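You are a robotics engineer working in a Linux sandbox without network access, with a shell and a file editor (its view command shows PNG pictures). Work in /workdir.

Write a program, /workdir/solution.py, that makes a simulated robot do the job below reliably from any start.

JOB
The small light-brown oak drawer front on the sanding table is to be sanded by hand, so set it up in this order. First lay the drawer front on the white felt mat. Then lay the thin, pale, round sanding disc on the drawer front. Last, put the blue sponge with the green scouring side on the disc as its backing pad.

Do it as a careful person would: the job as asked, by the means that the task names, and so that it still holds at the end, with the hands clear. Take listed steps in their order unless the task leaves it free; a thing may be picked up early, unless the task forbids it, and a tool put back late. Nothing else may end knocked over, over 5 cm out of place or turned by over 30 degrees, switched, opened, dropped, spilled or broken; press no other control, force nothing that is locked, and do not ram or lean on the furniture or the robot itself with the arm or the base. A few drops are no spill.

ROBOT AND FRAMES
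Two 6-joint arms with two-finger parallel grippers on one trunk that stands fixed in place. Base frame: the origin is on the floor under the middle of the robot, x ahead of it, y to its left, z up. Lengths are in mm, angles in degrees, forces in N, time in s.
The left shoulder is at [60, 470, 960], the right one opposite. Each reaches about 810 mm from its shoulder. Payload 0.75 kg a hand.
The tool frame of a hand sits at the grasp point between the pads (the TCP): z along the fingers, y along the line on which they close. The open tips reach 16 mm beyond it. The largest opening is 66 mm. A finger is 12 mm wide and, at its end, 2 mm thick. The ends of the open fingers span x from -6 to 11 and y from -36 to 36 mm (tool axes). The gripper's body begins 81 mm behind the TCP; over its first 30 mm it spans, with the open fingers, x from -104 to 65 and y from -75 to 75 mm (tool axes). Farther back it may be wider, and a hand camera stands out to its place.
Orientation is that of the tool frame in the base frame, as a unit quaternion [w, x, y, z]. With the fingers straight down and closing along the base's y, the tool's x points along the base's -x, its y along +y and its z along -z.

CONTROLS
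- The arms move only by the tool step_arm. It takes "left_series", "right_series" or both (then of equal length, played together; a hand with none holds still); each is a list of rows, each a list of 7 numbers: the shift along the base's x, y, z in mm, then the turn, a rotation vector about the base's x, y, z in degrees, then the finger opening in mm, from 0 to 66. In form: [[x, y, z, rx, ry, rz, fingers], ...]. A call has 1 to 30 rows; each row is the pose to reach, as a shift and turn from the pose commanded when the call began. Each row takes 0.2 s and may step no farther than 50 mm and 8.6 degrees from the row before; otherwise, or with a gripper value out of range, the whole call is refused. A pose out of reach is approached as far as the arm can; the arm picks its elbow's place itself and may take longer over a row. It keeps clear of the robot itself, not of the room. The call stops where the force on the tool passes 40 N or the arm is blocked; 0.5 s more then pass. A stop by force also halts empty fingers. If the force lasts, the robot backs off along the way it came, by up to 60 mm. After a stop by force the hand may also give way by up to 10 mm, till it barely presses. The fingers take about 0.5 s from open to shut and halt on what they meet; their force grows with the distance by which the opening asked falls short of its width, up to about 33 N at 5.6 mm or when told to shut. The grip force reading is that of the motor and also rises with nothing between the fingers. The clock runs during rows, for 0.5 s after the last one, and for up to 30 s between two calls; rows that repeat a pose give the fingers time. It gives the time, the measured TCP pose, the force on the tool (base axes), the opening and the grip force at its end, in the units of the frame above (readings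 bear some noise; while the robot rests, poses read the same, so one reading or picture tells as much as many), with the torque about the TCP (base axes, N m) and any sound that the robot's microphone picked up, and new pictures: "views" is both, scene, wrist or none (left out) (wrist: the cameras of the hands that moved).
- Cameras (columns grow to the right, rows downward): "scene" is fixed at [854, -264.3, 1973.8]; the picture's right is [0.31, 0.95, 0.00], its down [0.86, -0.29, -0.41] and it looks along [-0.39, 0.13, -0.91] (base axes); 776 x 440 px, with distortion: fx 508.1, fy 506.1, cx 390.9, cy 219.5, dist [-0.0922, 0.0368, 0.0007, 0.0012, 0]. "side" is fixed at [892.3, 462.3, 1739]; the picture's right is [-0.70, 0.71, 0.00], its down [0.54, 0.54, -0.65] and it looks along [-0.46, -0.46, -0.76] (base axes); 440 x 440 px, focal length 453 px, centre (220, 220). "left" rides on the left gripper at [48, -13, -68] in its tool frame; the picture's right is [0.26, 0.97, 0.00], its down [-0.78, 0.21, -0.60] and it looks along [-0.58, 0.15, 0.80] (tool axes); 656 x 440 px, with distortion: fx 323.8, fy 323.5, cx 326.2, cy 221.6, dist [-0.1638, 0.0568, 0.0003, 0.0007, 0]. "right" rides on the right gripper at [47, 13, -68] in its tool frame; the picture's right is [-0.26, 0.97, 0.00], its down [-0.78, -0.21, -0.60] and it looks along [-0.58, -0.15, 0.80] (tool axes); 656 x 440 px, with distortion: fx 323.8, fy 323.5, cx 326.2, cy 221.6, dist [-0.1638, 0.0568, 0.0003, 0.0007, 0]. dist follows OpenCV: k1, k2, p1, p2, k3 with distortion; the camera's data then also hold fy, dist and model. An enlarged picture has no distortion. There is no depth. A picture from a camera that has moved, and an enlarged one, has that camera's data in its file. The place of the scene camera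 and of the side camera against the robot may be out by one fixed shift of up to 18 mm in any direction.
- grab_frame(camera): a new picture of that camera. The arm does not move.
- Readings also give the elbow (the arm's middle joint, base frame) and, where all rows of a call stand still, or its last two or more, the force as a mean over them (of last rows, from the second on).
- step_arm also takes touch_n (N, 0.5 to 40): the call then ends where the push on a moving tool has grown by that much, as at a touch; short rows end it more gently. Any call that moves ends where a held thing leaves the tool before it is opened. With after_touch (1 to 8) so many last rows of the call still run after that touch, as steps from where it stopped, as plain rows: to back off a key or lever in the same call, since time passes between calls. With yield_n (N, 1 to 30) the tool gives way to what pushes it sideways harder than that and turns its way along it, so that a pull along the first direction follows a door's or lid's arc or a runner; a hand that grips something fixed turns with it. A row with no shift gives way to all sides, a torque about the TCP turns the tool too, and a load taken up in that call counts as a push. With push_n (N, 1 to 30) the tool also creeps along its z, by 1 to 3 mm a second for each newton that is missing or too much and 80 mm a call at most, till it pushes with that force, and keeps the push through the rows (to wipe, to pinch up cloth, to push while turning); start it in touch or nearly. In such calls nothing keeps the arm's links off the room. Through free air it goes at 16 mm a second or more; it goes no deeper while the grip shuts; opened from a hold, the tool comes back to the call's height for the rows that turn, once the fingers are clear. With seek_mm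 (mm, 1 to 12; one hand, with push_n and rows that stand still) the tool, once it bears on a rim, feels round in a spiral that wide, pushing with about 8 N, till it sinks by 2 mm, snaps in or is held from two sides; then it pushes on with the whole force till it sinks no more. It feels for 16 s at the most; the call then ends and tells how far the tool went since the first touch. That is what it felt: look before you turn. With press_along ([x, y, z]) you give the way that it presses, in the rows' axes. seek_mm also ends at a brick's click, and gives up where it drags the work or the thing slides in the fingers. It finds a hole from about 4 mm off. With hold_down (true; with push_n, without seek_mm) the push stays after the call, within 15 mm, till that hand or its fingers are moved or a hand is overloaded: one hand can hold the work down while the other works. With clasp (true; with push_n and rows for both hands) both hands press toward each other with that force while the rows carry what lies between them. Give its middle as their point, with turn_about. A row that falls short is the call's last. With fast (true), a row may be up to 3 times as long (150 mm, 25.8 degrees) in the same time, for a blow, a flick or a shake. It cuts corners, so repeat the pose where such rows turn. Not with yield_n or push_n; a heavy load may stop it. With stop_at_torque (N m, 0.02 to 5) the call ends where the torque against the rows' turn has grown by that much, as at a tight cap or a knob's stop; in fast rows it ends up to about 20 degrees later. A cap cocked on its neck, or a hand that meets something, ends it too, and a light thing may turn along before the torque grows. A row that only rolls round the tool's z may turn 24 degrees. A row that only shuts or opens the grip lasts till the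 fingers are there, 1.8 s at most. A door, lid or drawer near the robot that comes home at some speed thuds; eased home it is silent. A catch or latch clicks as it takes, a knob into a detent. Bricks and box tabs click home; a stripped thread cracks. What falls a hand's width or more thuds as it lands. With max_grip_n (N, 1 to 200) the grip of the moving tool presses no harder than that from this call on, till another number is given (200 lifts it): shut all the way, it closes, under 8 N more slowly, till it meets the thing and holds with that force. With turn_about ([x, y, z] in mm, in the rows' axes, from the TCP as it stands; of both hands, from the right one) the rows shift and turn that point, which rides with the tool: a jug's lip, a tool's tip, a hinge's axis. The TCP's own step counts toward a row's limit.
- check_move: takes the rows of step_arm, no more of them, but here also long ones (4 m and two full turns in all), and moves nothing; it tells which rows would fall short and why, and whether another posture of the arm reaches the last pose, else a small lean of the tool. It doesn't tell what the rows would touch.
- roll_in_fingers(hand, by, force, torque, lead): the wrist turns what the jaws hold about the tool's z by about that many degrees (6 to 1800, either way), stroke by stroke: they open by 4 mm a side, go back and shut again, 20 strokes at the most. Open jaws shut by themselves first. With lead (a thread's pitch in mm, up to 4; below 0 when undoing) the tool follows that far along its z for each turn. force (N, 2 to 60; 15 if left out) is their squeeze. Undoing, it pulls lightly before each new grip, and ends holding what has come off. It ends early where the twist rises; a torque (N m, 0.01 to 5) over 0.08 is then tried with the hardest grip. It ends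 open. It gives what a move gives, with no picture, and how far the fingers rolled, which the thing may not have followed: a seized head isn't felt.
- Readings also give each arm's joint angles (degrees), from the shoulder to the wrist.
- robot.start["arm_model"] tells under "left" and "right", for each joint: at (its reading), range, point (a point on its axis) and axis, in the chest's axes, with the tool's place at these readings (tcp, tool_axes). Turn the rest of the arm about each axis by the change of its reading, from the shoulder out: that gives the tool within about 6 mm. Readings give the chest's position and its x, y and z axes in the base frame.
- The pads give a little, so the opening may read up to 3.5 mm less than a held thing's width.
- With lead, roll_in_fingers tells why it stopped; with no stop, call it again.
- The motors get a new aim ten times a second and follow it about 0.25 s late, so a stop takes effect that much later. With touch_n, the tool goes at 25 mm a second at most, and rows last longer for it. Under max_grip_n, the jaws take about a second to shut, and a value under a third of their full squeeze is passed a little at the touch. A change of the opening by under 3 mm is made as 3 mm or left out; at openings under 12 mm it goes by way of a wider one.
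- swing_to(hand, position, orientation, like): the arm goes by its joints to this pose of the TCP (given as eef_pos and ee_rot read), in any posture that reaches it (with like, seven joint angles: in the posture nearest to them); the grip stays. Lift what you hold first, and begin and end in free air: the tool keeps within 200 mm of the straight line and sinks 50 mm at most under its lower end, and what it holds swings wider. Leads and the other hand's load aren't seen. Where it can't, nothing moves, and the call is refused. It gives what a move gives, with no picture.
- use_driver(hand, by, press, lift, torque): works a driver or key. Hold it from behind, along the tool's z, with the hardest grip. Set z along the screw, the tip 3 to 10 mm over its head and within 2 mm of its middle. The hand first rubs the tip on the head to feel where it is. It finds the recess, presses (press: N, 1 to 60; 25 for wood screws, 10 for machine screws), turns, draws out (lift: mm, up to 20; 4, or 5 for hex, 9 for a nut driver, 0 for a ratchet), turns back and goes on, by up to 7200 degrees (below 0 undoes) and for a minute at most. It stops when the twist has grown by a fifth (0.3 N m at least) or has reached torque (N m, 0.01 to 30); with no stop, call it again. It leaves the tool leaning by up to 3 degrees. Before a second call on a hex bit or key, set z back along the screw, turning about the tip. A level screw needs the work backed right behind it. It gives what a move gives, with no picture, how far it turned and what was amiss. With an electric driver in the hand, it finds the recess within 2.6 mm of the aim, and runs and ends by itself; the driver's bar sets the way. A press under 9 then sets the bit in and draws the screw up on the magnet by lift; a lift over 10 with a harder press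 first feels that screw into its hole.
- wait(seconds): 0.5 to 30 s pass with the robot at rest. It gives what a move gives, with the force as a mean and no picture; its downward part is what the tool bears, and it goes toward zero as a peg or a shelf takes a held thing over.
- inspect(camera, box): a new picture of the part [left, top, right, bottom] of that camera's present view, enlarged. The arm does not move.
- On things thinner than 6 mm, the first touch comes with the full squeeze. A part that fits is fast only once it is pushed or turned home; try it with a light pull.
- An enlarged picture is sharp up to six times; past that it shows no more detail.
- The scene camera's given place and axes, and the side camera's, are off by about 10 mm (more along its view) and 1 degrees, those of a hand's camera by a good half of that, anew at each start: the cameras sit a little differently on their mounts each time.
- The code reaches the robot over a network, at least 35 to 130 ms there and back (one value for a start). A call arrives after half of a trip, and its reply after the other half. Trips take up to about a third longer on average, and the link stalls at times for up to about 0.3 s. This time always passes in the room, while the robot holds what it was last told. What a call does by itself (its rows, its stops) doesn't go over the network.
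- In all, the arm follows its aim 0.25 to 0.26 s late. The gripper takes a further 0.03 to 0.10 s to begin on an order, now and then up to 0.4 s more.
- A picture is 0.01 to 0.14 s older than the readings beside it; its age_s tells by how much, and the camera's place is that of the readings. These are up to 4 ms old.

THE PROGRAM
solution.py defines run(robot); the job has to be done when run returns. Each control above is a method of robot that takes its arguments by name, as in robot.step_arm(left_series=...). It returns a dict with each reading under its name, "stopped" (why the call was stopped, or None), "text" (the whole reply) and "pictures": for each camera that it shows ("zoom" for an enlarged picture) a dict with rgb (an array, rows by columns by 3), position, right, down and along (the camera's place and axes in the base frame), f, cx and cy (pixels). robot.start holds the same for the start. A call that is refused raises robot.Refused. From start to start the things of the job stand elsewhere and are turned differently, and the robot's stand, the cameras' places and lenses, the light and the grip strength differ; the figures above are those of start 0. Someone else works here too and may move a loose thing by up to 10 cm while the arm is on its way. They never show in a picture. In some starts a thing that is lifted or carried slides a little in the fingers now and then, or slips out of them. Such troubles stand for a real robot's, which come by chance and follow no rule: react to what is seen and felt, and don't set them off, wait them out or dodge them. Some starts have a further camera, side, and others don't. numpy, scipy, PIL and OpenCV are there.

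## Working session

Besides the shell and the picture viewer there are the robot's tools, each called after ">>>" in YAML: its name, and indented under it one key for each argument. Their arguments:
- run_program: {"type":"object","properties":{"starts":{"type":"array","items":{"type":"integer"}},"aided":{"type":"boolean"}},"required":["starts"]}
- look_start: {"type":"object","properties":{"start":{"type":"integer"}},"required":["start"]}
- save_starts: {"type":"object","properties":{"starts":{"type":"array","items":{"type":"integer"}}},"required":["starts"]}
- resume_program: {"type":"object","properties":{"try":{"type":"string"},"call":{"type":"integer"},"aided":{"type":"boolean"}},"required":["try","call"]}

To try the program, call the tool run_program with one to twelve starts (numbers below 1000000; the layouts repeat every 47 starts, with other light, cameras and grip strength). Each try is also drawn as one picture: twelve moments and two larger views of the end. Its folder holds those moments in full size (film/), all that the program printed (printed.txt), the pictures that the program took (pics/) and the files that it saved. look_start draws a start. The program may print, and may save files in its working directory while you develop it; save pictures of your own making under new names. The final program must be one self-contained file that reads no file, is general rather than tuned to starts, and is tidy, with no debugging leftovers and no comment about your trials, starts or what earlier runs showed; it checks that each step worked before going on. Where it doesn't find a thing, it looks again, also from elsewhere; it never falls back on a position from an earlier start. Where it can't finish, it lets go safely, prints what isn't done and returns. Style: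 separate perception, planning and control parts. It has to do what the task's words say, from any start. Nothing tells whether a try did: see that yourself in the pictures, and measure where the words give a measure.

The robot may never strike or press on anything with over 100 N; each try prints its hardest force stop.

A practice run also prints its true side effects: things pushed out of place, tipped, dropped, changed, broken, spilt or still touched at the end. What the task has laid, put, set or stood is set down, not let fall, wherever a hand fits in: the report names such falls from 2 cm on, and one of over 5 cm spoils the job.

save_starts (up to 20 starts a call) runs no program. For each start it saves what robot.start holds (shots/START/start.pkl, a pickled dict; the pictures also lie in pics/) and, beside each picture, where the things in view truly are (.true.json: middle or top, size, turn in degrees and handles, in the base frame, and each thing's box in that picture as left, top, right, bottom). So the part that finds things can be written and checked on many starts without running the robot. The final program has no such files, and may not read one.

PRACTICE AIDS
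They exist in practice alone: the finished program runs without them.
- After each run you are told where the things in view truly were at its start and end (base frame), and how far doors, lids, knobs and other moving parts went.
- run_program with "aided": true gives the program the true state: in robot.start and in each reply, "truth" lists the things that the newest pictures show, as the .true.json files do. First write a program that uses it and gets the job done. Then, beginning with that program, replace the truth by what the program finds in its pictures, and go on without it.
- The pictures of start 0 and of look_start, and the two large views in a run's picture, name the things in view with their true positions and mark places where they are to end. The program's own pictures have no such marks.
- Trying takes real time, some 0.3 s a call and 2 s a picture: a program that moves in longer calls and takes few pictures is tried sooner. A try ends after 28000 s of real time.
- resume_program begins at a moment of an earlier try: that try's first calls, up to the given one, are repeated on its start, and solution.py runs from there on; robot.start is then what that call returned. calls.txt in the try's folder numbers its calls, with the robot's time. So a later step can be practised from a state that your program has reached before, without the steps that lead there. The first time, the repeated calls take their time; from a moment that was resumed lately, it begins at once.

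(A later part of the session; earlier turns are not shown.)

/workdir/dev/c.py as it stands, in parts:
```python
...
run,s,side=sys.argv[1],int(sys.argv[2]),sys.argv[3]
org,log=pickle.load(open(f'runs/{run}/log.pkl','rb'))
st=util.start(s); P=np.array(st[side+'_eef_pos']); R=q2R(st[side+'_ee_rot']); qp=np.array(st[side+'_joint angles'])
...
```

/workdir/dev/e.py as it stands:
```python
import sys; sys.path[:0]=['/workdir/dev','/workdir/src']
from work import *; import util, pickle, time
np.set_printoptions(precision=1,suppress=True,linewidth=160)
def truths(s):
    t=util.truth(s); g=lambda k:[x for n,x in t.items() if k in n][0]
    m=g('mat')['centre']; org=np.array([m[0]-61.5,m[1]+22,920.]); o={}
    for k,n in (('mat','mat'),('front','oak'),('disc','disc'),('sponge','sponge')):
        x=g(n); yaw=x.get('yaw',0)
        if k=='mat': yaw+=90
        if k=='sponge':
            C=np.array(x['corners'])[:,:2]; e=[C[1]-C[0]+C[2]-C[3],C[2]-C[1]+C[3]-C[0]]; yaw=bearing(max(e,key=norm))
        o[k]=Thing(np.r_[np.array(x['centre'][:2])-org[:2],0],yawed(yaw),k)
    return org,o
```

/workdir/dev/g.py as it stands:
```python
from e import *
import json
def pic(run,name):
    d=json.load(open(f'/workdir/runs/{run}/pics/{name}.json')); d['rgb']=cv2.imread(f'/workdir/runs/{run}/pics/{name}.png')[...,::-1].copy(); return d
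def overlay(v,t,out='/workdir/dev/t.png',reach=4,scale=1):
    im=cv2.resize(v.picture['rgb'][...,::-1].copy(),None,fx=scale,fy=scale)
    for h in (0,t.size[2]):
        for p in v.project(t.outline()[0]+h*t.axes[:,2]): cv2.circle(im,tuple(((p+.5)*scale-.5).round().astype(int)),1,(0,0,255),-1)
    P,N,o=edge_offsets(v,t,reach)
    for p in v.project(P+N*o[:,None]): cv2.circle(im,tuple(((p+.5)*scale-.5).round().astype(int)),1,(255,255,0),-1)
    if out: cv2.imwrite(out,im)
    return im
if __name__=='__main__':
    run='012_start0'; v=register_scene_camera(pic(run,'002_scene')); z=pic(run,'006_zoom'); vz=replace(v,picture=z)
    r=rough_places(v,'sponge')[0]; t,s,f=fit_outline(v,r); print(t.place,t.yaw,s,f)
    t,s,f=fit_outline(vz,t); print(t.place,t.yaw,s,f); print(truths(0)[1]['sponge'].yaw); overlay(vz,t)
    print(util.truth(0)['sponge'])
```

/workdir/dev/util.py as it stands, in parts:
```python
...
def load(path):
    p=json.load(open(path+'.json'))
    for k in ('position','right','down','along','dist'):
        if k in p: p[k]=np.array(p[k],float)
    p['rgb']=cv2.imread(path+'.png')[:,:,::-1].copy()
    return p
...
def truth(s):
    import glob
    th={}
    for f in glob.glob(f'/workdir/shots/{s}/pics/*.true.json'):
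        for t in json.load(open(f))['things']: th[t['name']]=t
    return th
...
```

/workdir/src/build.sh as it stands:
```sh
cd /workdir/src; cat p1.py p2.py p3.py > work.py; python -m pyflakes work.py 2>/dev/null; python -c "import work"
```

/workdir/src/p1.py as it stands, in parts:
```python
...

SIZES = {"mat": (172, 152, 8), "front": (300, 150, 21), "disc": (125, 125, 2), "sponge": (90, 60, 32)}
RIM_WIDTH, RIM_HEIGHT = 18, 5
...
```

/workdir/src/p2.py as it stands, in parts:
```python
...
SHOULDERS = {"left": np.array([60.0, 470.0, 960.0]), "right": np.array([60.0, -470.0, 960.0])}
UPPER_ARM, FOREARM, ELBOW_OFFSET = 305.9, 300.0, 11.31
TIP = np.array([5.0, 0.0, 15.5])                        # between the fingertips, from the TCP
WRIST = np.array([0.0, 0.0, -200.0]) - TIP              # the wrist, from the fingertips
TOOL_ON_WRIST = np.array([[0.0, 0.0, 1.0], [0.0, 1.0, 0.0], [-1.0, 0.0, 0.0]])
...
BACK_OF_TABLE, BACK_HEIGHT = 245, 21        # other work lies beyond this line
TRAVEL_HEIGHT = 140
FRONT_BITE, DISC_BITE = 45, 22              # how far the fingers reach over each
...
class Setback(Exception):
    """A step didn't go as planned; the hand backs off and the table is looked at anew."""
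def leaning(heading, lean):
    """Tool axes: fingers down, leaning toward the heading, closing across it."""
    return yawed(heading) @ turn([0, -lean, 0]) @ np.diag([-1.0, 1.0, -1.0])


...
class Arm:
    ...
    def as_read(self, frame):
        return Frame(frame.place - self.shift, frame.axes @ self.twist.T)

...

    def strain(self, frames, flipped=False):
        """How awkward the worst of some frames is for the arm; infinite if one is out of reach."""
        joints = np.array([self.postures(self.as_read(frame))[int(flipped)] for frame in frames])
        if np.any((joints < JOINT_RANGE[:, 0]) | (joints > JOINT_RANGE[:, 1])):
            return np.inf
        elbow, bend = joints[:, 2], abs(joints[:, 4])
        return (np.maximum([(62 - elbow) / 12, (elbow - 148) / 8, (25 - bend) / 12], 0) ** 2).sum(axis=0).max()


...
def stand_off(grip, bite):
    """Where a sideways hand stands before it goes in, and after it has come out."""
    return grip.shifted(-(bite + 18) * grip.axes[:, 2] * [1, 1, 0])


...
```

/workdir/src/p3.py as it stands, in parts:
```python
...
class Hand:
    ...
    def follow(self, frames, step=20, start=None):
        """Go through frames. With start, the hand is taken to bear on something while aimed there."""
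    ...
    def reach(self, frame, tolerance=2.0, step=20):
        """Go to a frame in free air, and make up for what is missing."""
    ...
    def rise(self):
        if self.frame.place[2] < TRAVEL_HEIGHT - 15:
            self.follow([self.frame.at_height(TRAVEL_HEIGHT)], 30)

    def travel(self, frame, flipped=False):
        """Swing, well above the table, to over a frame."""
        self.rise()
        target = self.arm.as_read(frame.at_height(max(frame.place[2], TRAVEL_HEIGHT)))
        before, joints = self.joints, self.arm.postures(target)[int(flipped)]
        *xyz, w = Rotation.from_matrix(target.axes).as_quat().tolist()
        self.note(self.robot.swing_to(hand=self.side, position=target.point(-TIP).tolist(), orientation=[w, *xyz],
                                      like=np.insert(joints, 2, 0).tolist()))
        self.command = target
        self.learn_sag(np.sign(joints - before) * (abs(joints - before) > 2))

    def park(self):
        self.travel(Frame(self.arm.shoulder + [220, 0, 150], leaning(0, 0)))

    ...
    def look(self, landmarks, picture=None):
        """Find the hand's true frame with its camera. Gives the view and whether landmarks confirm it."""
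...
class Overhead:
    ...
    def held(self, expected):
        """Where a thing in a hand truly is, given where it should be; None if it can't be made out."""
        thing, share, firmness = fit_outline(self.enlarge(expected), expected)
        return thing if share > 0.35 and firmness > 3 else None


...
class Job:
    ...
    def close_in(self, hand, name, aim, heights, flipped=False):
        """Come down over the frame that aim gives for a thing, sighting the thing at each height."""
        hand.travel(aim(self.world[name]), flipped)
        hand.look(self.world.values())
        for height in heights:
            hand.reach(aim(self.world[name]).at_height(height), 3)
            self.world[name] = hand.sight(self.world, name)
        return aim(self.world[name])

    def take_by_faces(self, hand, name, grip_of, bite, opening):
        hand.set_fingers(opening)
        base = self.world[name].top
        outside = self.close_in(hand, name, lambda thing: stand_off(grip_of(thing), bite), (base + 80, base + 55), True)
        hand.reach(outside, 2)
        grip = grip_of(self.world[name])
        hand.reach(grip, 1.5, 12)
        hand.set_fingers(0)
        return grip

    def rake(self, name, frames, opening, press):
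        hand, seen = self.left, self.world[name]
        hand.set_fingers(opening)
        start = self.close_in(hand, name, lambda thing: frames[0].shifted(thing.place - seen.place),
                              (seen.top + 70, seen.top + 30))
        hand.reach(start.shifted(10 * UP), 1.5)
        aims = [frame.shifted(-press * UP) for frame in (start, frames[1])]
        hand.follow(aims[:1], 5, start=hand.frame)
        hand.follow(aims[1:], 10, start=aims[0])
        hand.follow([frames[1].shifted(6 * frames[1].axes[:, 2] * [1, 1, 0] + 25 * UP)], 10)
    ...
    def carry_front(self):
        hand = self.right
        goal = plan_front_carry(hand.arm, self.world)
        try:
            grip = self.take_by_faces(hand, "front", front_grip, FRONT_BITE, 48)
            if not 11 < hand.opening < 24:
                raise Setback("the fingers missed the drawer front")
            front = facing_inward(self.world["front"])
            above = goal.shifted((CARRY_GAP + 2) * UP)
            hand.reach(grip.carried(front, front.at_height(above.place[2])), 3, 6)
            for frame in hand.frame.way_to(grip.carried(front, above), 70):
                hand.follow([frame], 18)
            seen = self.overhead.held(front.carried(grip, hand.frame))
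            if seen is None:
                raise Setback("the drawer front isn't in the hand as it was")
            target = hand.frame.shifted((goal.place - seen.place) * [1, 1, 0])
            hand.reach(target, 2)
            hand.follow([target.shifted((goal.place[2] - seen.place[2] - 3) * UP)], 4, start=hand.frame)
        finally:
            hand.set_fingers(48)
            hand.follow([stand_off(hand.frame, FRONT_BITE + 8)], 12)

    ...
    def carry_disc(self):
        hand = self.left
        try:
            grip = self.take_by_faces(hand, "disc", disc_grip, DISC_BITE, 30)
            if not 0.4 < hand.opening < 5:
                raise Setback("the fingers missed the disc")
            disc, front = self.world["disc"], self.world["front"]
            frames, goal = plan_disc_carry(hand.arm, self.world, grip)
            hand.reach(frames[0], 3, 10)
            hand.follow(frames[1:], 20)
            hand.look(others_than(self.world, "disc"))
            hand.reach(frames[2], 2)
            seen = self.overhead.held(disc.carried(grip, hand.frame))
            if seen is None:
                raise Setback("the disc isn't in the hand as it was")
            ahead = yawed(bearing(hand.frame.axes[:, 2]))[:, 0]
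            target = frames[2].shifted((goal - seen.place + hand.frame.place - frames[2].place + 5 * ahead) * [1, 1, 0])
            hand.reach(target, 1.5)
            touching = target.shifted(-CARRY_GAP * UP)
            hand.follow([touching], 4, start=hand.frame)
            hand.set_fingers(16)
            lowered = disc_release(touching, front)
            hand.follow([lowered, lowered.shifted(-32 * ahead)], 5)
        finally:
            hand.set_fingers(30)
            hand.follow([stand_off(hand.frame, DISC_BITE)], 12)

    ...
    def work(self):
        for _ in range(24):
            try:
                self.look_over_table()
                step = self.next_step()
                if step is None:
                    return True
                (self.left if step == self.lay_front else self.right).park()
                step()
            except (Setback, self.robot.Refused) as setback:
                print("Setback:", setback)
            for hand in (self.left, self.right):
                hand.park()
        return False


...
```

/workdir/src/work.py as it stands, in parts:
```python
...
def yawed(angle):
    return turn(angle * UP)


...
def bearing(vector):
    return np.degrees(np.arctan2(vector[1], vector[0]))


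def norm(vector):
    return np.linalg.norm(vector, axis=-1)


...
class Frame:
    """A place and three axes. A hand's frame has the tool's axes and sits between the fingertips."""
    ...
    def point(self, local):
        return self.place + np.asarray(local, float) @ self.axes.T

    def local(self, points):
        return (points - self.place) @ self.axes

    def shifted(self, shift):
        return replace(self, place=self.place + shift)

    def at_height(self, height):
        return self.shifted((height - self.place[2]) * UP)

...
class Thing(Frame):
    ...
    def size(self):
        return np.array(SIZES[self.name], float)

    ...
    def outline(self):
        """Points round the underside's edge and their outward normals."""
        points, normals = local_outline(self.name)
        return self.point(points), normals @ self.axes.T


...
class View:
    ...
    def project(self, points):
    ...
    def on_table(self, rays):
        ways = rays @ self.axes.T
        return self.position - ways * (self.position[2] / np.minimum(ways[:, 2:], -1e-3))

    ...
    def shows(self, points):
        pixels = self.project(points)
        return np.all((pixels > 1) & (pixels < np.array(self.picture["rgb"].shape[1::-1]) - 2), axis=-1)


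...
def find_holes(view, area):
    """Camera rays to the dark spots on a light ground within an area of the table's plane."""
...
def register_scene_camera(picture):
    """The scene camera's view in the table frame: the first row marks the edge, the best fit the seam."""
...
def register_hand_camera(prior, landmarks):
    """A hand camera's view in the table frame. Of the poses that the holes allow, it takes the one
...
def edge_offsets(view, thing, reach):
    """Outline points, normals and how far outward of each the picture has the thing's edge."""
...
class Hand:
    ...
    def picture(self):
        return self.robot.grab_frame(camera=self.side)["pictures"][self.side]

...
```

View /workdir/dev/t.png

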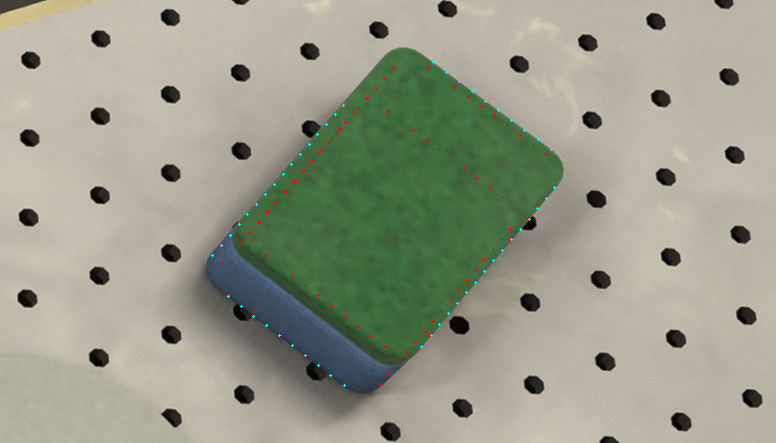

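```bash
cd /workdir/dev; cat > g2.py <<'E'
from g import *
import work
run='012_start0'; v=register_scene_camera(pic(run,'002_scene')); z=pic(run,'006_zoom'); vz=replace(v,picture=z)
t=truths(0)[1]['sponge']
P,N,o=edge_offsets(vz,t,8); L=N@t.axes
for d in ([1,0],[-1,0],[0,1],[0,-1]):
    k=L[:,:2]@d>.9; print(d,o[k].round(1), t.local(P[k])[0,2])
print(t.local(v.position))
for s in range(0,34,3):
    x=util.truth(s)['sponge']; C=np.array(x['corners']); print(s,norm((C-np.roll(C,1,0))[:,:2]),C[:,2],x['top_z'],x['centre'][2])
E
python g2.py; ls ../runs; grep -l -i sponge ../runs/*/printed.txt
```

```text
[1, 0] [2.6 2.6 2.7 2.6 2.7 2.7 2.7 2.8 2.9 2.7] 32.0
[-1, 0] [ 0.   0.   0.   0.   0.  -0.  -0.1  0.  -0.  -0.1] 0.0
[0, 1] [1.4 1.7 1.8 1.8 1.9 1.9 1.9 1.9 1.9 1.9 1.9 1.9 2.  1.9 1.8 1.8] 0.0
[0, -1] [2.7 2.7 2.7 2.8 2.8 2.8 2.8 2.9 2.9 2.9 2.9 2.9 3.  2.9 2.9 2.9] 32.0
[-676.6   37.4 1050.3]
0 [60.4 89.5 61.3 89.9] [923. 937. 923. 923.] 952.0 936.0
3 [60.  89.6 60.  89.6] [923. 949. 923. 923.] 952.0 936.0
6 [89.6 59.7 89.6 59.7] [923. 923. 949. 923.] 952.0 936.0
9 [89.3 60.2 89.3 60.2] [923. 923. 937. 923.] 952.0 936.0
12 [60.2 89.1 60.4 90. ] [923. 949. 923. 923.] 952.0 936.0
15 [90. 60. 90. 60.] [923. 923. 937. 923.] 952.0 936.0
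18 [60. 89. 60. 90.] [923. 949. 923. 923.] 952.0 936.0
21 [89.3 60.2 89.3 60.2] [949. 923. 923. 937.] 952.0 936.0
24 [58.9 89.4 59.8 89.3] [923. 923. 937. 949.] 952.0 936.0
27 [89.2 59.5 89.2 59.5] [949. 937. 923. 937.] 952.0 936.0
30 [89.8 60.4 88.9 60.7] [937. 923. 923. 923.] 952.0 936.0
33 [60.1 89.2 60.1 89.2] [923. 923. 923. 937.] 952.0 936.0
003_start3
004_start3
005_start0
005_start1
005_start2
005_start4
005_start5
005_start6
005_start7
005_start8
006_start4
007_start4
008_start28
009_start3
010_start3
011_start3
012_start0
../runs/003_start3/printed.txt
../runs/012_start0/printed.txt
```

```bash
cd /workdir; sed -i 's/"sponge": (90, 60, 32)/"sponge": (94, 65, 32)/' src/p1.py; sed -i 's/for _ in range(24):/for _ in range(8):/' src/p3.py; sh src/build.sh
```

```text
(no output)
```

>>> run_program:
  starts: [0]
  aided: true

```text
start 0: the program ran to its end; ended at 161 s after 153 calls; force stops 0; side effects: none; picture: runs/013_start0/film.png
truly, at the start (base frame, mm): oak drawer front middle [552.0, -208.0, 930.0], turned 8.0 degrees; clean filter mat middle [510.0, 35.0, 924.0], turned -90.0 degrees; new P240 sanding disc middle [615.0, 207.0, 921.0], turned -77.0 degrees; sponge middle [554.0, 353.0, 936.0]; emergency stop middle [688.0, -791.0, 870.0], slid to 0.0 (shut 0.0, open 6.0); zone selector middle [670.0, -826.0, 859.0], turned to 0.0 degrees (shut 0.0, open 90.0); vacuum selector middle [628.0, -887.0, 855.0], turned to 0.0 degrees (shut 0.0, open 60.0); yellow reset button middle [651.0, -859.0, 853.0], slid to -0.0 (shut 0.0, open 4.0); red stop button middle [610.0, -918.0, 849.0], slid to -0.0 (shut 0.0, open 4.0); green start button middle [590.0, -949.0, 847.0], slid to -0.0 (shut 0.0, open 4.0)
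truly, at the end (base frame, mm): oak drawer front middle [522.0, -156.0, 930.0], turned -2.0 degrees; clean filter mat middle [510.0, 35.0, 924.0], turned -90.0 degrees; new P240 sanding disc middle [615.0, 207.0, 921.0], turned -77.0 degrees; sponge middle [554.0, 353.0, 936.0]
truly, parts that move: emergency stop slides from 0 (shut) to 6 (open) mm: 0 at the start, 0 to 0 on the way, 0 at the end; zone selector turns from 0 (shut) to 90 (open) degrees: 0 at the start, 0 to 0 on the way, 0 at the end; vacuum selector turns from 0 (shut) to 60 (open) degrees: 0 at the start, 0 to 0 on the way, 0 at the end; yellow reset button slides from 0 (shut) to 4 (open) mm: -0 at the start, -0 to -0 on the way, -0 at the end; red stop button slides from 0 (shut) to 4 (open) mm: -0 at the start, -0 to -0 on the way, -0 at the end; green start button slides from 0 (shut) to 4 (open) mm: -0 at the start, -0 to -0 on the way, -0 at the end; fan filter louvre turns from 0 (shut) to 80 (open) degrees: -0 at the start, -0 to -0 on the way, -0 at the end
Setback: the fingers missed the drawer front's rim
Setback: the right hand's camera doesn't see the table
Setback: the right hand's camera doesn't see the table
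Setback: the right hand's camera doesn't see the table
Setback: the right hand's camera doesn't see the table
Setback: the right hand's camera doesn't see the table
Setback: the right hand's camera doesn't see the table
Not done.
```

```bash
cd /workdir/runs/013_start0; head -100 dbg.txt | cut -c1-190
```

```text
SURVEY #1-6 t0.0
    mat [ 60.9 -22.    0. ] yaw 0.0 true [ 61.5 -22. ] z[0. 8.] yaw -90.0 tilt 90
    front [ 103.7 -265.5    0. ] yaw 8.4 true [ 103.5 -265. ] z[ 0. 21.] yaw 8.0 tilt 0
    disc [166.5 150.8   0. ] yaw -90.0 true [166.5 150. ] z[0. 2.] yaw -77.0 tilt 0
    sponge [105.2 297.5   0. ] yaw -61.8 true [105.5 296. ] z[32.] yaw None tilt None
  travel #7 t3.5 l tip [-178.   415.4  183.5] op 65.9 gf 0.1 F [9.8, -0.7, 9.0] q [  0 -23 101   0 103   0] 
  travel #8 t5.6 r tip [  40.  -266.9  133.2] op 65.9 gf 0.1 F [-26.9, -16.1, -15.6] q [ 31  34  37  -2 106  30] 
  fingers (66,) #9 t6.8 r tip [  40.  -266.6  133.3] op 65.9 gf 0.1 F [-21.7, -13.4, -13.1] q [ 31  34  37  -3 106  30]
  look #10 True True dp [-0.7 -1.   0.8] dR [-2.   1.1  2.7]
STEP drag_front #10 t6.8
  fingers (42,) #11 t8.7 r tip [  51.5 -271.1  137.7] op 42.0 gf 0.1 F [-2.1, -1.9, 1.8] q [ 31  34  37  -3 106  30]
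  travel #12 t9.7 r tip [ 113.5 -328.3  127.3] op 42.0 gf 0.2 F [17.5, 8.0, 10.1] q [24 34 39 -5 96 12] 
  look #13 True True dp [-0.3 -1.5  0.1] dR [-2.3  0.5  2.9]
  reach 2 err [-0.9 -0.2 -0.4] #15 t11.6 r tip [ 112.4 -331.   110.6] op 42.0 gf 0.2 F [28.6, 12.2, 8.1] q [24 31 49 -5 89 12]
  look #16 True True dp [-0.7 -1.   0.2] dR [-2.3  0.5  3.3]
  sight front [ 101.  -266.2    0. ] yaw 8.5 0.32 6.0 true [ 103.5 -265. ] z[ 0. 21.] yaw 8.0 tilt 0
  reach 1 err [0.4 1.1 1.1] #17 t12.8 r tip [ 111.2 -330.3   72.1] op 42.0 gf 0.0 F [26.6, 12.5, 5.5] q [23 29 59 -5 80 12]
  look #18 True False dp [-0.7 -1.2  0. ] dR [-2.3  0.6  3.5]
  sight front [ 105.  -270.3    0. ] yaw 8.4 0.34 10.0 true [ 115.5 -278. ] z[ 0. 21.] yaw 8.0 tilt 0
  reach 5 err [-0.4  0.9  0.8] #23 t17.4 r tip [ 114.2 -334.7   29.8] op 42.0 gf 0.0 F [11.7, 4.9, 5.6] q [23 30 66 -6 73 12]
  follow C err [1.7 1.2 2.6] #24 t18.5 r tip [ 116.3 -334.4   17.6] op 41.8 gf 0.0 F [12.5, 6.4, 18.0] q [23 30 67 -6 70 13]
  fingers (0,) #25 t19.9 r tip [ 115.9 -331.3   17.4] op 0.0 gf 22.5 F [-3.2, 0.7, 9.6] q [23 30 67 -5 70 13]
  fingers (42,) #26 t21.3 r tip [ 119.5 -340.5   17.9] op 41.2 gf 0.1 F [6.1, 0.1, 14.6] q [22 30 67 -6 70 13]
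  follow   err [ 0.3  1.1 -8.1] #27 t22.7 r tip [ 119.8 -339.4   49.8] op 41.6 gf 0.1 F [-1.9, -0.7, -9.1] q [22 30 61 -6 77 12]
PRINT #27 Setback: the fingers missed the drawer front's rim
  travel #28 t23.4 l tip [-179.9  416.5  182.1] op 65.9 gf 0.0 F [4.3, -0.3, 1.8] q [  0 -23 101   0 103   0] 
  follow   err [-1.9 -0.4  4.4] #29 t24.9 r tip [ 117.9 -339.8  144.4] op 41.6 gf 0.0 F [-29.6, -12.4, -15.8] q [22 34 37 -6 97 10]
  travel #30 t27.0 r tip [-164.1 -527.5  186.3] op 41.6 gf 0.2 F [12.1, 2.2, 6.6] q [  2 -23 101  -2 102  -2] 
SURVEY #30-35 t27.0
    mat [ 60.9 -22.    0. ] yaw 0.0 true [ 61.5 -22. ] z[0. 8.] yaw -90.0 tilt 90
    front [ 165.6 -326.     0. ] yaw 7.5 true [ 165.5 -326. ] z[ 0. 21.] yaw 8.0 tilt 0
    disc [166.6 150.8   0. ] yaw -90.0 true [166.5 150. ] z[0. 2.] yaw -77.0 tilt 0
    sponge [105.2 297.5   0. ] yaw -61.8 true [105.5 296. ] z[32.] yaw None tilt None
  travel #36 t28.6 l tip [-180.   416.6  182.2] op 65.9 gf 0.1 F [2.8, -0.1, 0.9] q [  0 -23 101   0 103   0] 
STEP drag_front #36 t28.6
  fingers (42,) #37 t29.9 r tip [-165.  -527.8  185.4] op 41.6 gf 0.0 F [10.7, 2.2, 6.2] q [  2 -23 101  -2 102  -2]
  travel #38 t31.7 r tip [ 171.4 -393.4  131.2] op 41.6 gf 0.0 F [-18.1, -5.8, -6.5] q [16 31 47 -6 80  5] 
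  look #39 True True dp [ 0.8 -0.9  0.5] dR [-2.3  0.1  3.6]
  reach 3 err [-1.3  0.1  1.3] #42 t34.5 r tip [ 173.  -391.3  112.3] op 41.6 gf 0.0 F [-1.5, -1.3, -10.0] q [16 29 54 -6 74  6]
  look #43 True True dp [-0.2 -1.9  0.3] dR [-2.2  0.4  3.6]
  sight front [ 162.7 -326.9    0. ] yaw 7.5 0.35 10.0 true [ 165.5 -326. ] z[ 0. 21.] yaw 8.0 tilt 0
  reach 2 err [-0.3  0.4  2.7] #45 t36.7 r tip [ 171.1 -391.9   73.7] op 41.6 gf 0.0 F [-5.7, -2.1, 0.5] q [16 28 63 -6 65  6]
  look #46 True True dp [-0.2 -1.8  0. ] dR [-2.   0.3  3.9]
  sight front [ 162.6 -326.8    0. ] yaw 7.5 0.31 7.0 true [ 165.5 -326. ] z[ 0. 21.] yaw 8.0 tilt 0
  reach 3 err [ 0.8  0.3 -0.5] #49 t39.8 r tip [ 172.1 -391.9   29.6] op 41.6 gf 0.1 F [18.5, 5.9, 1.1] q [16 29 70 -6 57  7]
  follow C err [-0.7  0.2  2.7] #50 t41.0 r tip [ 170.6 -392.    18.8] op 41.6 gf 0.0 F [8.8, 2.3, 9.6] q [16 29 72 -6 55  7]
  fingers (0,) #51 t42.4 r tip [ 171.  -389.4   18.8] op 17.7 gf 33.1 F [1.8, 2.1, 7.7] q [16 29 72 -7 55  7]
  follow C err [ 0.7 -5.5 -0.3] #52 t47.9 r tip [  68.7 -279.6   19.8] op 17.7 gf 32.6 F [19.2, 8.5, -0.2] q [ 35  21  84 -19  57  39]
  fingers (42,) #53 t49.4 r tip [  65.2 -276.3   19.9] op 41.6 gf 0.1 F [11.2, 7.6, -2.3] q [ 35  21  84 -19  57  40]
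  follow   err [-2.3  0.3 -1.3] #54 t50.8 r tip [  63.  -276.    58.6] op 41.6 gf 0.1 F [-0.8, -0.4, -9.7] q [ 35  19  79 -17  64  37]
  travel #55 t51.5 l tip [-180.3  416.8  182.8] op 65.9 gf 0.0 F [1.5, -0.1, 0.8] q [  0 -23 101   0 103   0] 
  follow   err [ 0.3 -0.8  2.3] #56 t52.7 r tip [  63.3 -276.8  142.3] op 41.6 gf 0.0 F [-17.4, -12.5, -11.1] q [ 35  19  64 -16  79  33]
  travel #57 t54.3 r tip [-163.3 -528.3  186.2] op 41.6 gf 0.0 F [12.5, 1.4, 7.0] q [  2 -23 101  -2 102  -2] 
SURVEY #57-62 t54.3
    mat [ 60.9 -21.9   0. ] yaw 0.0 true [ 61.5 -22. ] z[0. 8.] yaw -90.0 tilt 90
    front [  73.3 -213.4    0. ] yaw -2.0 true [  73.5 -213. ] z[ 0. 21.] yaw -2.0 tilt 0
    disc [166.6 150.8   0. ] yaw -90.0 true [166.5 150. ] z[0. 2.] yaw -77.0 tilt 0
    sponge [105.2 297.5   0. ] yaw -61.8 true [105.5 296. ] z[32.] yaw None tilt None
  travel #63 t56.2 l tip [-180.3  416.8  182.9] op 65.9 gf 0.1 F [2.0, -0.1, 0.7] q [  0 -23 101   0 103   0] 
STEP carry_front #63 t56.2
  fingers (48,) #64 t57.6 r tip [-165.2 -529.2  185.6] op 47.7 gf 0.0 F [10.1, 1.7, 4.9] q [  2 -23 101  -2 103  -2]
  travel #65 t62.0 r tip [ -93.6 -206.7  139.4] op 47.7 gf 0.1 F [3.5, 1.9, 5.6] q [  77   10  120   81  -82 -143] 
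  look #66 False False dp [-0.2 -1.8  0. ] dR [-2.   0.3  3.9]
  reach 1 err [0.2 2.6 1.2] #67 t63.0 r tip [ -94.4 -205.   102.2] op 47.7 gf 0.1 F [2.5, 3.5, 6.1] q [  77   16  121   80  -83 -136]
  look #68 False False dp [-0.2 -1.8  0. ] dR [-2.   0.3  3.9]
  fingers (48,) #69 t64.4 r tip [ -94.5 -205.   101.6] op 47.7 gf 0.0 F [1.3, 2.7, 5.1] q [  77   16  121   80  -83 -136]
  follow   err [ 0.7 -2.2 -1.7] #70 t66.1 r tip [-164.8 -205.2   99.8] op 47.7 gf 0.1 F [2.2, 14.5, -6.6] q [  89   15  124   88  -92 -136]
PRINT #70 Setback: the right hand's camera doesn't see the table
  travel #71 t66.9 l tip [-180.7  416.6  183.1] op 65.9 gf 0.1 F [0.8, 0.3, 0.3] q [  0 -24 101   0 103   0] 
  follow   err [-0.7 -0.1  1.5] #72 t67.9 r tip [-165.5 -205.3  141.5] op 47.7 gf 0.0 F [-0.9, -2.0, -9.4] q [  89    9  122   88  -91 -143]
  travel #73 t72.5 r tip [-166.6 -528.2  180.7] op 47.7 gf 0.1 F [1.7, 1.3, -8.3] q [  2 -23 102  -2 102  -3] 
SURVEY #73-78 t72.5
    mat [ 60.9 -21.9   0. ] yaw 0.0 true [ 61.5 -22. ] z[0. 8.] yaw -90.0 tilt 90
    front [  73.3 -213.4    0. ] yaw -2.0 true [  73.5 -213. ] z[ 0. 21.] yaw -2.0 tilt 0
    disc [166.6 150.8   0. ] yaw -90.0 true [166.5 150. ] z[0. 2.] yaw -77.0 tilt 0
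    sponge [105.2 297.4   0. ] yaw -61.8 true [105.5 296. ] z[32.] yaw None tilt None
  travel #79 t74.1 l tip [-180.7  416.6  183.2] op 65.9 gf 0.2 F [0.5, -0.2, 1.0] q [  0 -24 101   0 103   0] 
STEP carry_front #79 t74.1
  fingers (48,) #80 t75.3 r tip [-166.6 -528.4  181.6] op 47.7 gf 0.0 F [3.6, 0.4, -5.3] q [  2 -23 102  -2 102  -3]
  travel #81 t79.7 r tip [ -93.3 -206.6  139.6] op 47.7 gf 0.0 F [3.3, 2.3, 5.3] q [  76   10  120   81  -82 -143] 
  look #82 False False dp [-0.2 -1.8  0. ] dR [-2.   0.3  3.9]
  reach 1 err [0.8 1.2 1.2] #83 t80.8 r tip [ -93.8 -206.4  102.2] op 47.7 gf 0.2 F [2.6, 4.1, 5.8] q [  77   16  122   80  -84 -136]
  look #84 False False dp [-0.2 -1.8  0. ] dR [-2.   0.3  3.9]
  fingers (48,) #85 t82.1 r tip [ -94.1 -206.5  101.2] op 47.7 gf 0.1 F [1.7, 1.4, 6.0] q [  77   16  122   80  -84 -136]
  follow   err [-0.4 -1.8 -0.4] #86 t83.8 r tip [-165.5 -206.   100.7] op 47.7 gf 0.1 F [2.2, 14.8, -7.2] q [  89   15  124   88  -92 -136]
PRINT #86 Setback: the right hand's camera doesn't see the table
  travel #87 t84.6 l tip [-180.8  416.6  183.3] op 65.9 gf 0.0 F [1.5, 0.2, -0.8] q [  0 -24 101   0 103   0] 
  follow   err [-0.4  2.7  0.5] #88 t85.6 r tip [-165.9 -203.3  140.5] op 47.7 gf 0.0 F [-1.6, -2.2, -8.6] q [  89    9  121   88  -92 -143]
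  travel #89 t90.2 r tip [-166.1 -527.8  180.5] op 47.7 gf 0.1 F [0.7, 0.5, -9.3] q [  2 -23 102  -2 102  -3] 
SURVEY #89-94 t90.2
    mat [ 60.9 -21.9   0. ] yaw 0.0 true [ 61.5 -22. ] z[0. 8.] yaw -90.0 tilt 90
    front [  73.3 -213.4    0. ] yaw -2.0 true [  73.5 -213. ] z[ 0. 21.] yaw -2.0 tilt 0
    disc [166.6 150.8   0. ] yaw -90.0 true [166.5 150. ] z[0. 2.] yaw -77.0 tilt 0
    sponge [105.2 297.5   0. ] yaw -61.8 true [105.5 296. ] z[32.] yaw None tilt None
  travel #95 t91.8 l tip [-180.9  416.6  183.4] op 65.9 gf 0.0 F [0.1, -0.5, 0.5] q [  0 -24 101   0 103   0] 
STEP carry_front #95 t91.8
  fingers (48,) #96 t93.0 r tip [-166.4 -528.3  181.5] op 47.7 gf 0.2 F [4.1, 0.7, -5.7] q [  2 -23 102  -2 102  -2]
  travel #97 t97.3 r tip [ -93.5 -207.2  139. ] op 47.7 gf 0.1 F [2.2, 2.1, 5.6] q [  76   10  120   81  -82 -143] 
  look #98 False False dp [-0.2 -1.8  0. ] dR [-2.   0.3  3.9]
  reach 1 err [0.  1.5 1.7] #99 t98.5 r tip [ -94.6 -206.2  102.7] op 47.7 gf 0.0 F [2.5, 3.9, 6.2] q [  77   15  122   80  -83 -136]
```

View /workdir/runs/013_start0/film.png

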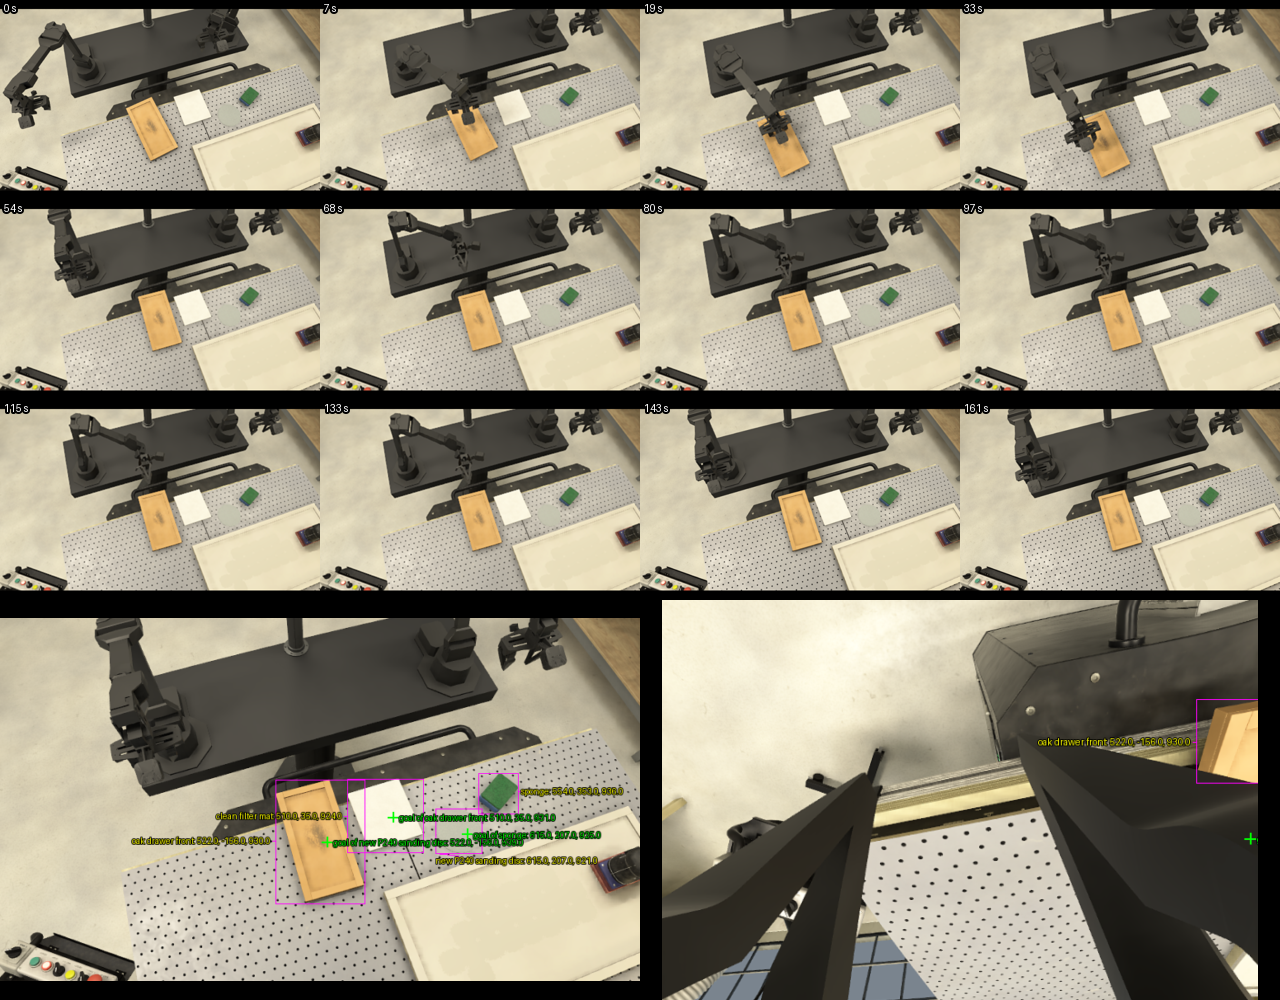

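```bash
cd /workdir/dev; cat > lk.py <<'E'
from g import *
import glob
run=glob.glob('/workdir/runs/'+sys.argv[1]+'*')[0]; L=pickle.load(open(run+'/log.pkl','rb')); want=[int(a) for a in sys.argv[2:]]
ims=[]
for n,prior,lm,tr in L['looks']:
    if n in want:
        x,y=prior.position[:2]+120*prior.axes[:2,2]
        rays=find_holes(prior,(x-260,x+260,y-260,y+260)); im=prior.picture['rgb'][...,::-1].copy()
        r=register_hand_camera(prior,lm); v=r[0] if r else prior
        if len(rays):
            for p in prior.project(prior.on_table(rays)): cv2.circle(im,tuple(p.round().astype(int)),4,(0,255,0),1)
        H=HOLES[((HOLES-v.position)@v.axes[:,2]>30)]; H=H[v.shows(H)&(norm(H-v.position)<450)]
        for p in v.project(H): cv2.circle(im,tuple(p.round().astype(int)),1,(0,0,255),-1)
        for t in lm:
            P=t.outline()[0]+t.size[2]*UP; P=P[(P-v.position)@v.axes[:,2]>30]
            for p in v.project(P): cv2.circle(im,tuple(p.round().astype(int)),2,(255,0,255),-1)
        cv2.putText(im,f'{n} {len(rays)} {r and r[1]}',(5,20),0,.6,(0,0,255),2); ims.append(im); print(n,len(rays),prior.position,r and (r[1],v.position-prior.position))
while len(ims)%2 and len(ims)>1: ims.append(ims[0]*0)
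cv2.imwrite('t.png',np.vstack([np.hstack(ims[i:i+2]) for i in range(0,len(ims),2)]))
E
python lk.py 013 66 68 16 46
```

```text
16 96 [  53.9 -323.2  178.7] (np.True_, array([-0.4,  0.7,  0.1]))
46 80 [  99.7 -385.3  128.3] (np.True_, array([-0. ,  0.5, -0.4]))
66 2 [-173.4 -245.4  123.3] None
68 0 [-173.9 -244.    85.6] None
```

View /workdir/dev/t.png

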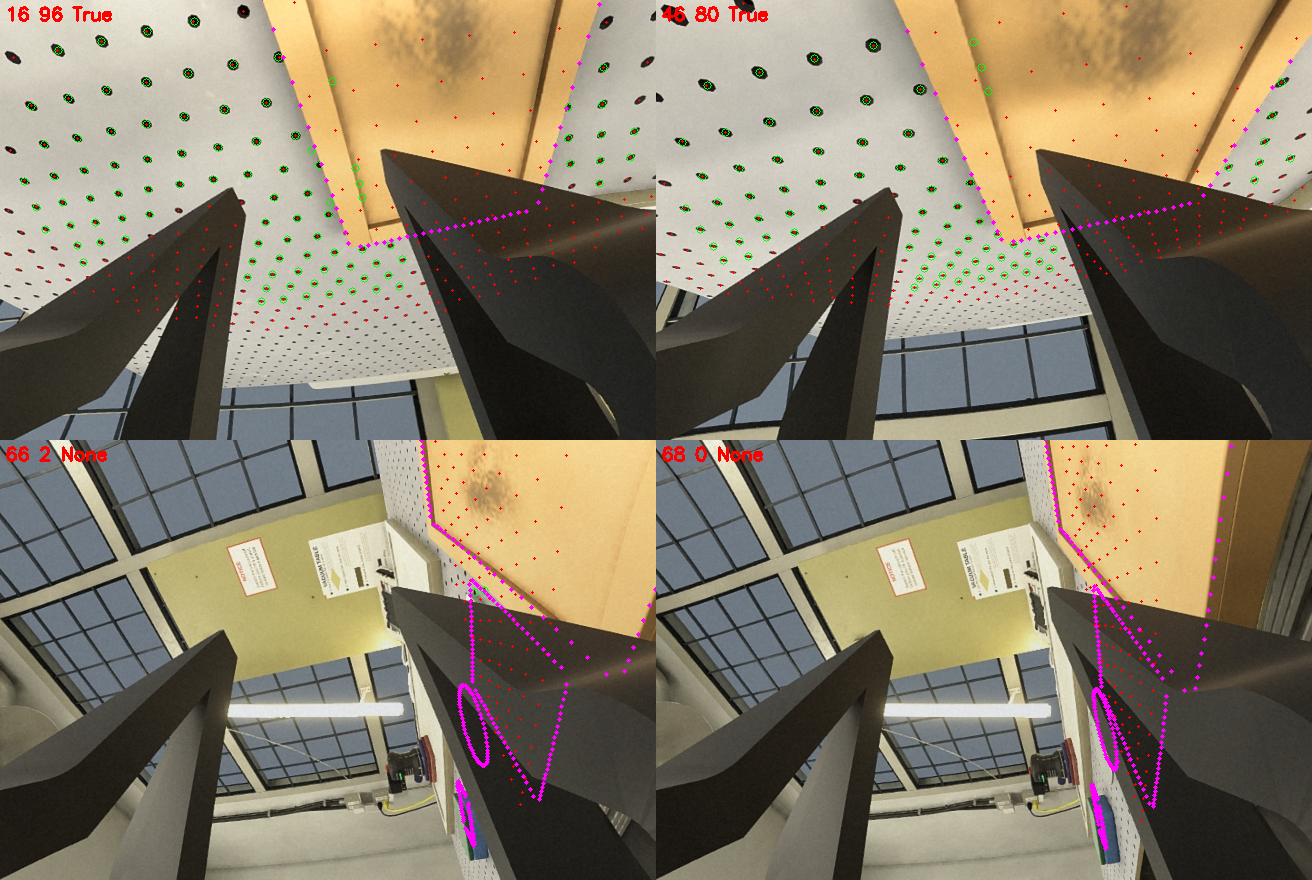

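```bash
cd /workdir; python - <<'E'
import re
p2=open('src/p2.py').read(); p3=open('src/p3.py').read()
p2=p2.replace('''    def strain(self, frames, flipped=False):''','''    def above(self, frame, height):
        """A frame raised to a height, and drawn toward the shoulder where the arm would be stretched."""
        frame = frame.at_height(max(height, frame.place[2]))
        wrist = frame.point(WRIST) - self.shoulder
        excess = norm(wrist[:2]) - np.sqrt(EASY_SPAN ** 2 - wrist[2] ** 2)
        return frame.shifted(-max(excess, 0) * yawed(bearing(wrist))[:, 0])

    def strain(self, frames, flipped=False):''')
p2=p2.replace('''UPPER_ARM, FOREARM, ELBOW_OFFSET = 305.9, 300.0, 11.31
''','''UPPER_ARM, FOREARM, ELBOW_OFFSET = 305.9, 300.0, 11.31
EASY_SPAN = 568                                         # from shoulder to wrist
''')
p2=p2.replace("TRAVEL_HEIGHT = 140","TRAVEL_HEIGHT = 130")
p3=p3.replace("self.follow([self.frame.at_height(TRAVEL_HEIGHT)], 30)","self.follow([self.arm.above(self.frame, TRAVEL_HEIGHT)], 30)")
p3=p3.replace("self.arm.as_read(frame.at_height(max(frame.place[2], TRAVEL_HEIGHT)))","self.arm.as_read(self.arm.above(frame, TRAVEL_HEIGHT))")
p3=p3.replace('''        self.travel(Frame(self.arm.shoulder + [220, 0, 150], leaning(0, 0)))''','''        rest = Frame(self.arm.shoulder + [220, 0, 150], leaning(0, 0))
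        if norm(self.frame.place - rest.place) > 40:
            self.travel(rest)''')
p3=p3.replace("hand.reach(aim(self.world[name]).at_height(height), 3)","hand.reach(hand.arm.above(aim(self.world[name]), height), 3)")
p3=p3.replace('''        base = self.world[name].top
        outside = self.close_in(hand, name, lambda thing: stand_off(grip_of(thing), bite), (base + 80, base + 55), True)
        hand.reach(outside, 2)
        grip = grip_of(self.world[name])
''','''        grip = grip_of(self.world[name])
        outside = stand_off(grip, bite)
        lookout = grip.shifted([0, aside, 0])
        hand.travel(lookout, flipped=True)
        hand.look(self.world.values())
        hand.reach(lookout.at_height(85), 3)
        if hand.look(self.world.values())[0] is None:
            raise Setback(f"the {hand.side} hand's camera doesn't see the table")
        hand.follow([outside.at_height(85)])
        hand.reach(outside, 2)
        seen = self.overhead.held(self.world[name])
        if seen is None or norm(seen.place - self.world[name].place) > 4:
            raise Setback(f"the {name} isn't where it was")
''')
p3=p3.replace("def take_by_faces(self, hand, name, grip_of, bite, opening):","def take_by_faces(self, hand, name, grip_of, bite, opening, aside):")
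p3=p3.replace("FRONT_BITE, 48)","FRONT_BITE, 48, -125)").replace("DISC_BITE, 30)","DISC_BITE, 30, 40)")
open('src/p2.py','w').write(p2); open('src/p3.py','w').write(p3)
E
sh src/build.sh
```

```text
(no output)
```

>>> run_program:
  starts: [0]
  aided: true

```text
start 0: the program ran to its end; ended at 129 s after 166 calls; force stops 0; side effects: none; picture: runs/014_start0/film.png
truly, at the start (base frame, mm): oak drawer front middle [552.0, -208.0, 930.0], turned 8.0 degrees; clean filter mat middle [510.0, 35.0, 924.0], turned -90.0 degrees; new P240 sanding disc middle [615.0, 207.0, 921.0], turned -77.0 degrees; sponge middle [554.0, 353.0, 936.0]; emergency stop middle [688.0, -791.0, 870.0], slid to 0.0 (shut 0.0, open 6.0); zone selector middle [670.0, -826.0, 859.0], turned to 0.0 degrees (shut 0.0, open 90.0); vacuum selector middle [628.0, -887.0, 855.0], turned to 0.0 degrees (shut 0.0, open 60.0); yellow reset button middle [651.0, -859.0, 853.0], slid to -0.0 (shut 0.0, open 4.0); red stop button middle [610.0, -918.0, 849.0], slid to -0.0 (shut 0.0, open 4.0); green start button middle [590.0, -949.0, 847.0], slid to -0.0 (shut 0.0, open 4.0)
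truly, at the end (base frame, mm): oak drawer front middle [508.0, 37.0, 936.0], turned 1.0 degrees; clean filter mat middle [510.0, 35.0, 923.0], turned -90.0 degrees; new P240 sanding disc middle [615.0, 207.0, 921.0], turned -77.0 degrees; sponge middle [554.0, 353.0, 936.0]
truly, parts that move: emergency stop slides from 0 (shut) to 6 (open) mm: 0 at the start, 0 to 0 on the way, 0 at the end; zone selector turns from 0 (shut) to 90 (open) degrees: 0 at the start, 0 to 0 on the way, 0 at the end; vacuum selector turns from 0 (shut) to 60 (open) degrees: 0 at the start, 0 to 0 on the way, 0 at the end; yellow reset button slides from 0 (shut) to 4 (open) mm: -0 at the start, -0 to -0 on the way, -0 at the end; red stop button slides from 0 (shut) to 4 (open) mm: -0 at the start, -0 to -0 on the way, -0 at the end; green start button slides from 0 (shut) to 4 (open) mm: -0 at the start, -0 to -0 on the way, -0 at the end; fan filter louvre turns from 0 (shut) to 80 (open) degrees: -0 at the start, -0 to -0 on the way, -0 at the end; sander switch slides from 0 (shut) to 10 (open) mm: 0 at the start, 0 to 0 on the way, 0 at the end
Setback: the left hand's camera doesn't see the table
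Setback: the left hand's camera doesn't see the table
Setback: the left hand's camera doesn't see the table
Setback: the left hand's camera doesn't see the table
Setback: the left hand's camera doesn't see the table
Setback: the left hand's camera doesn't see the table
Not done.
```

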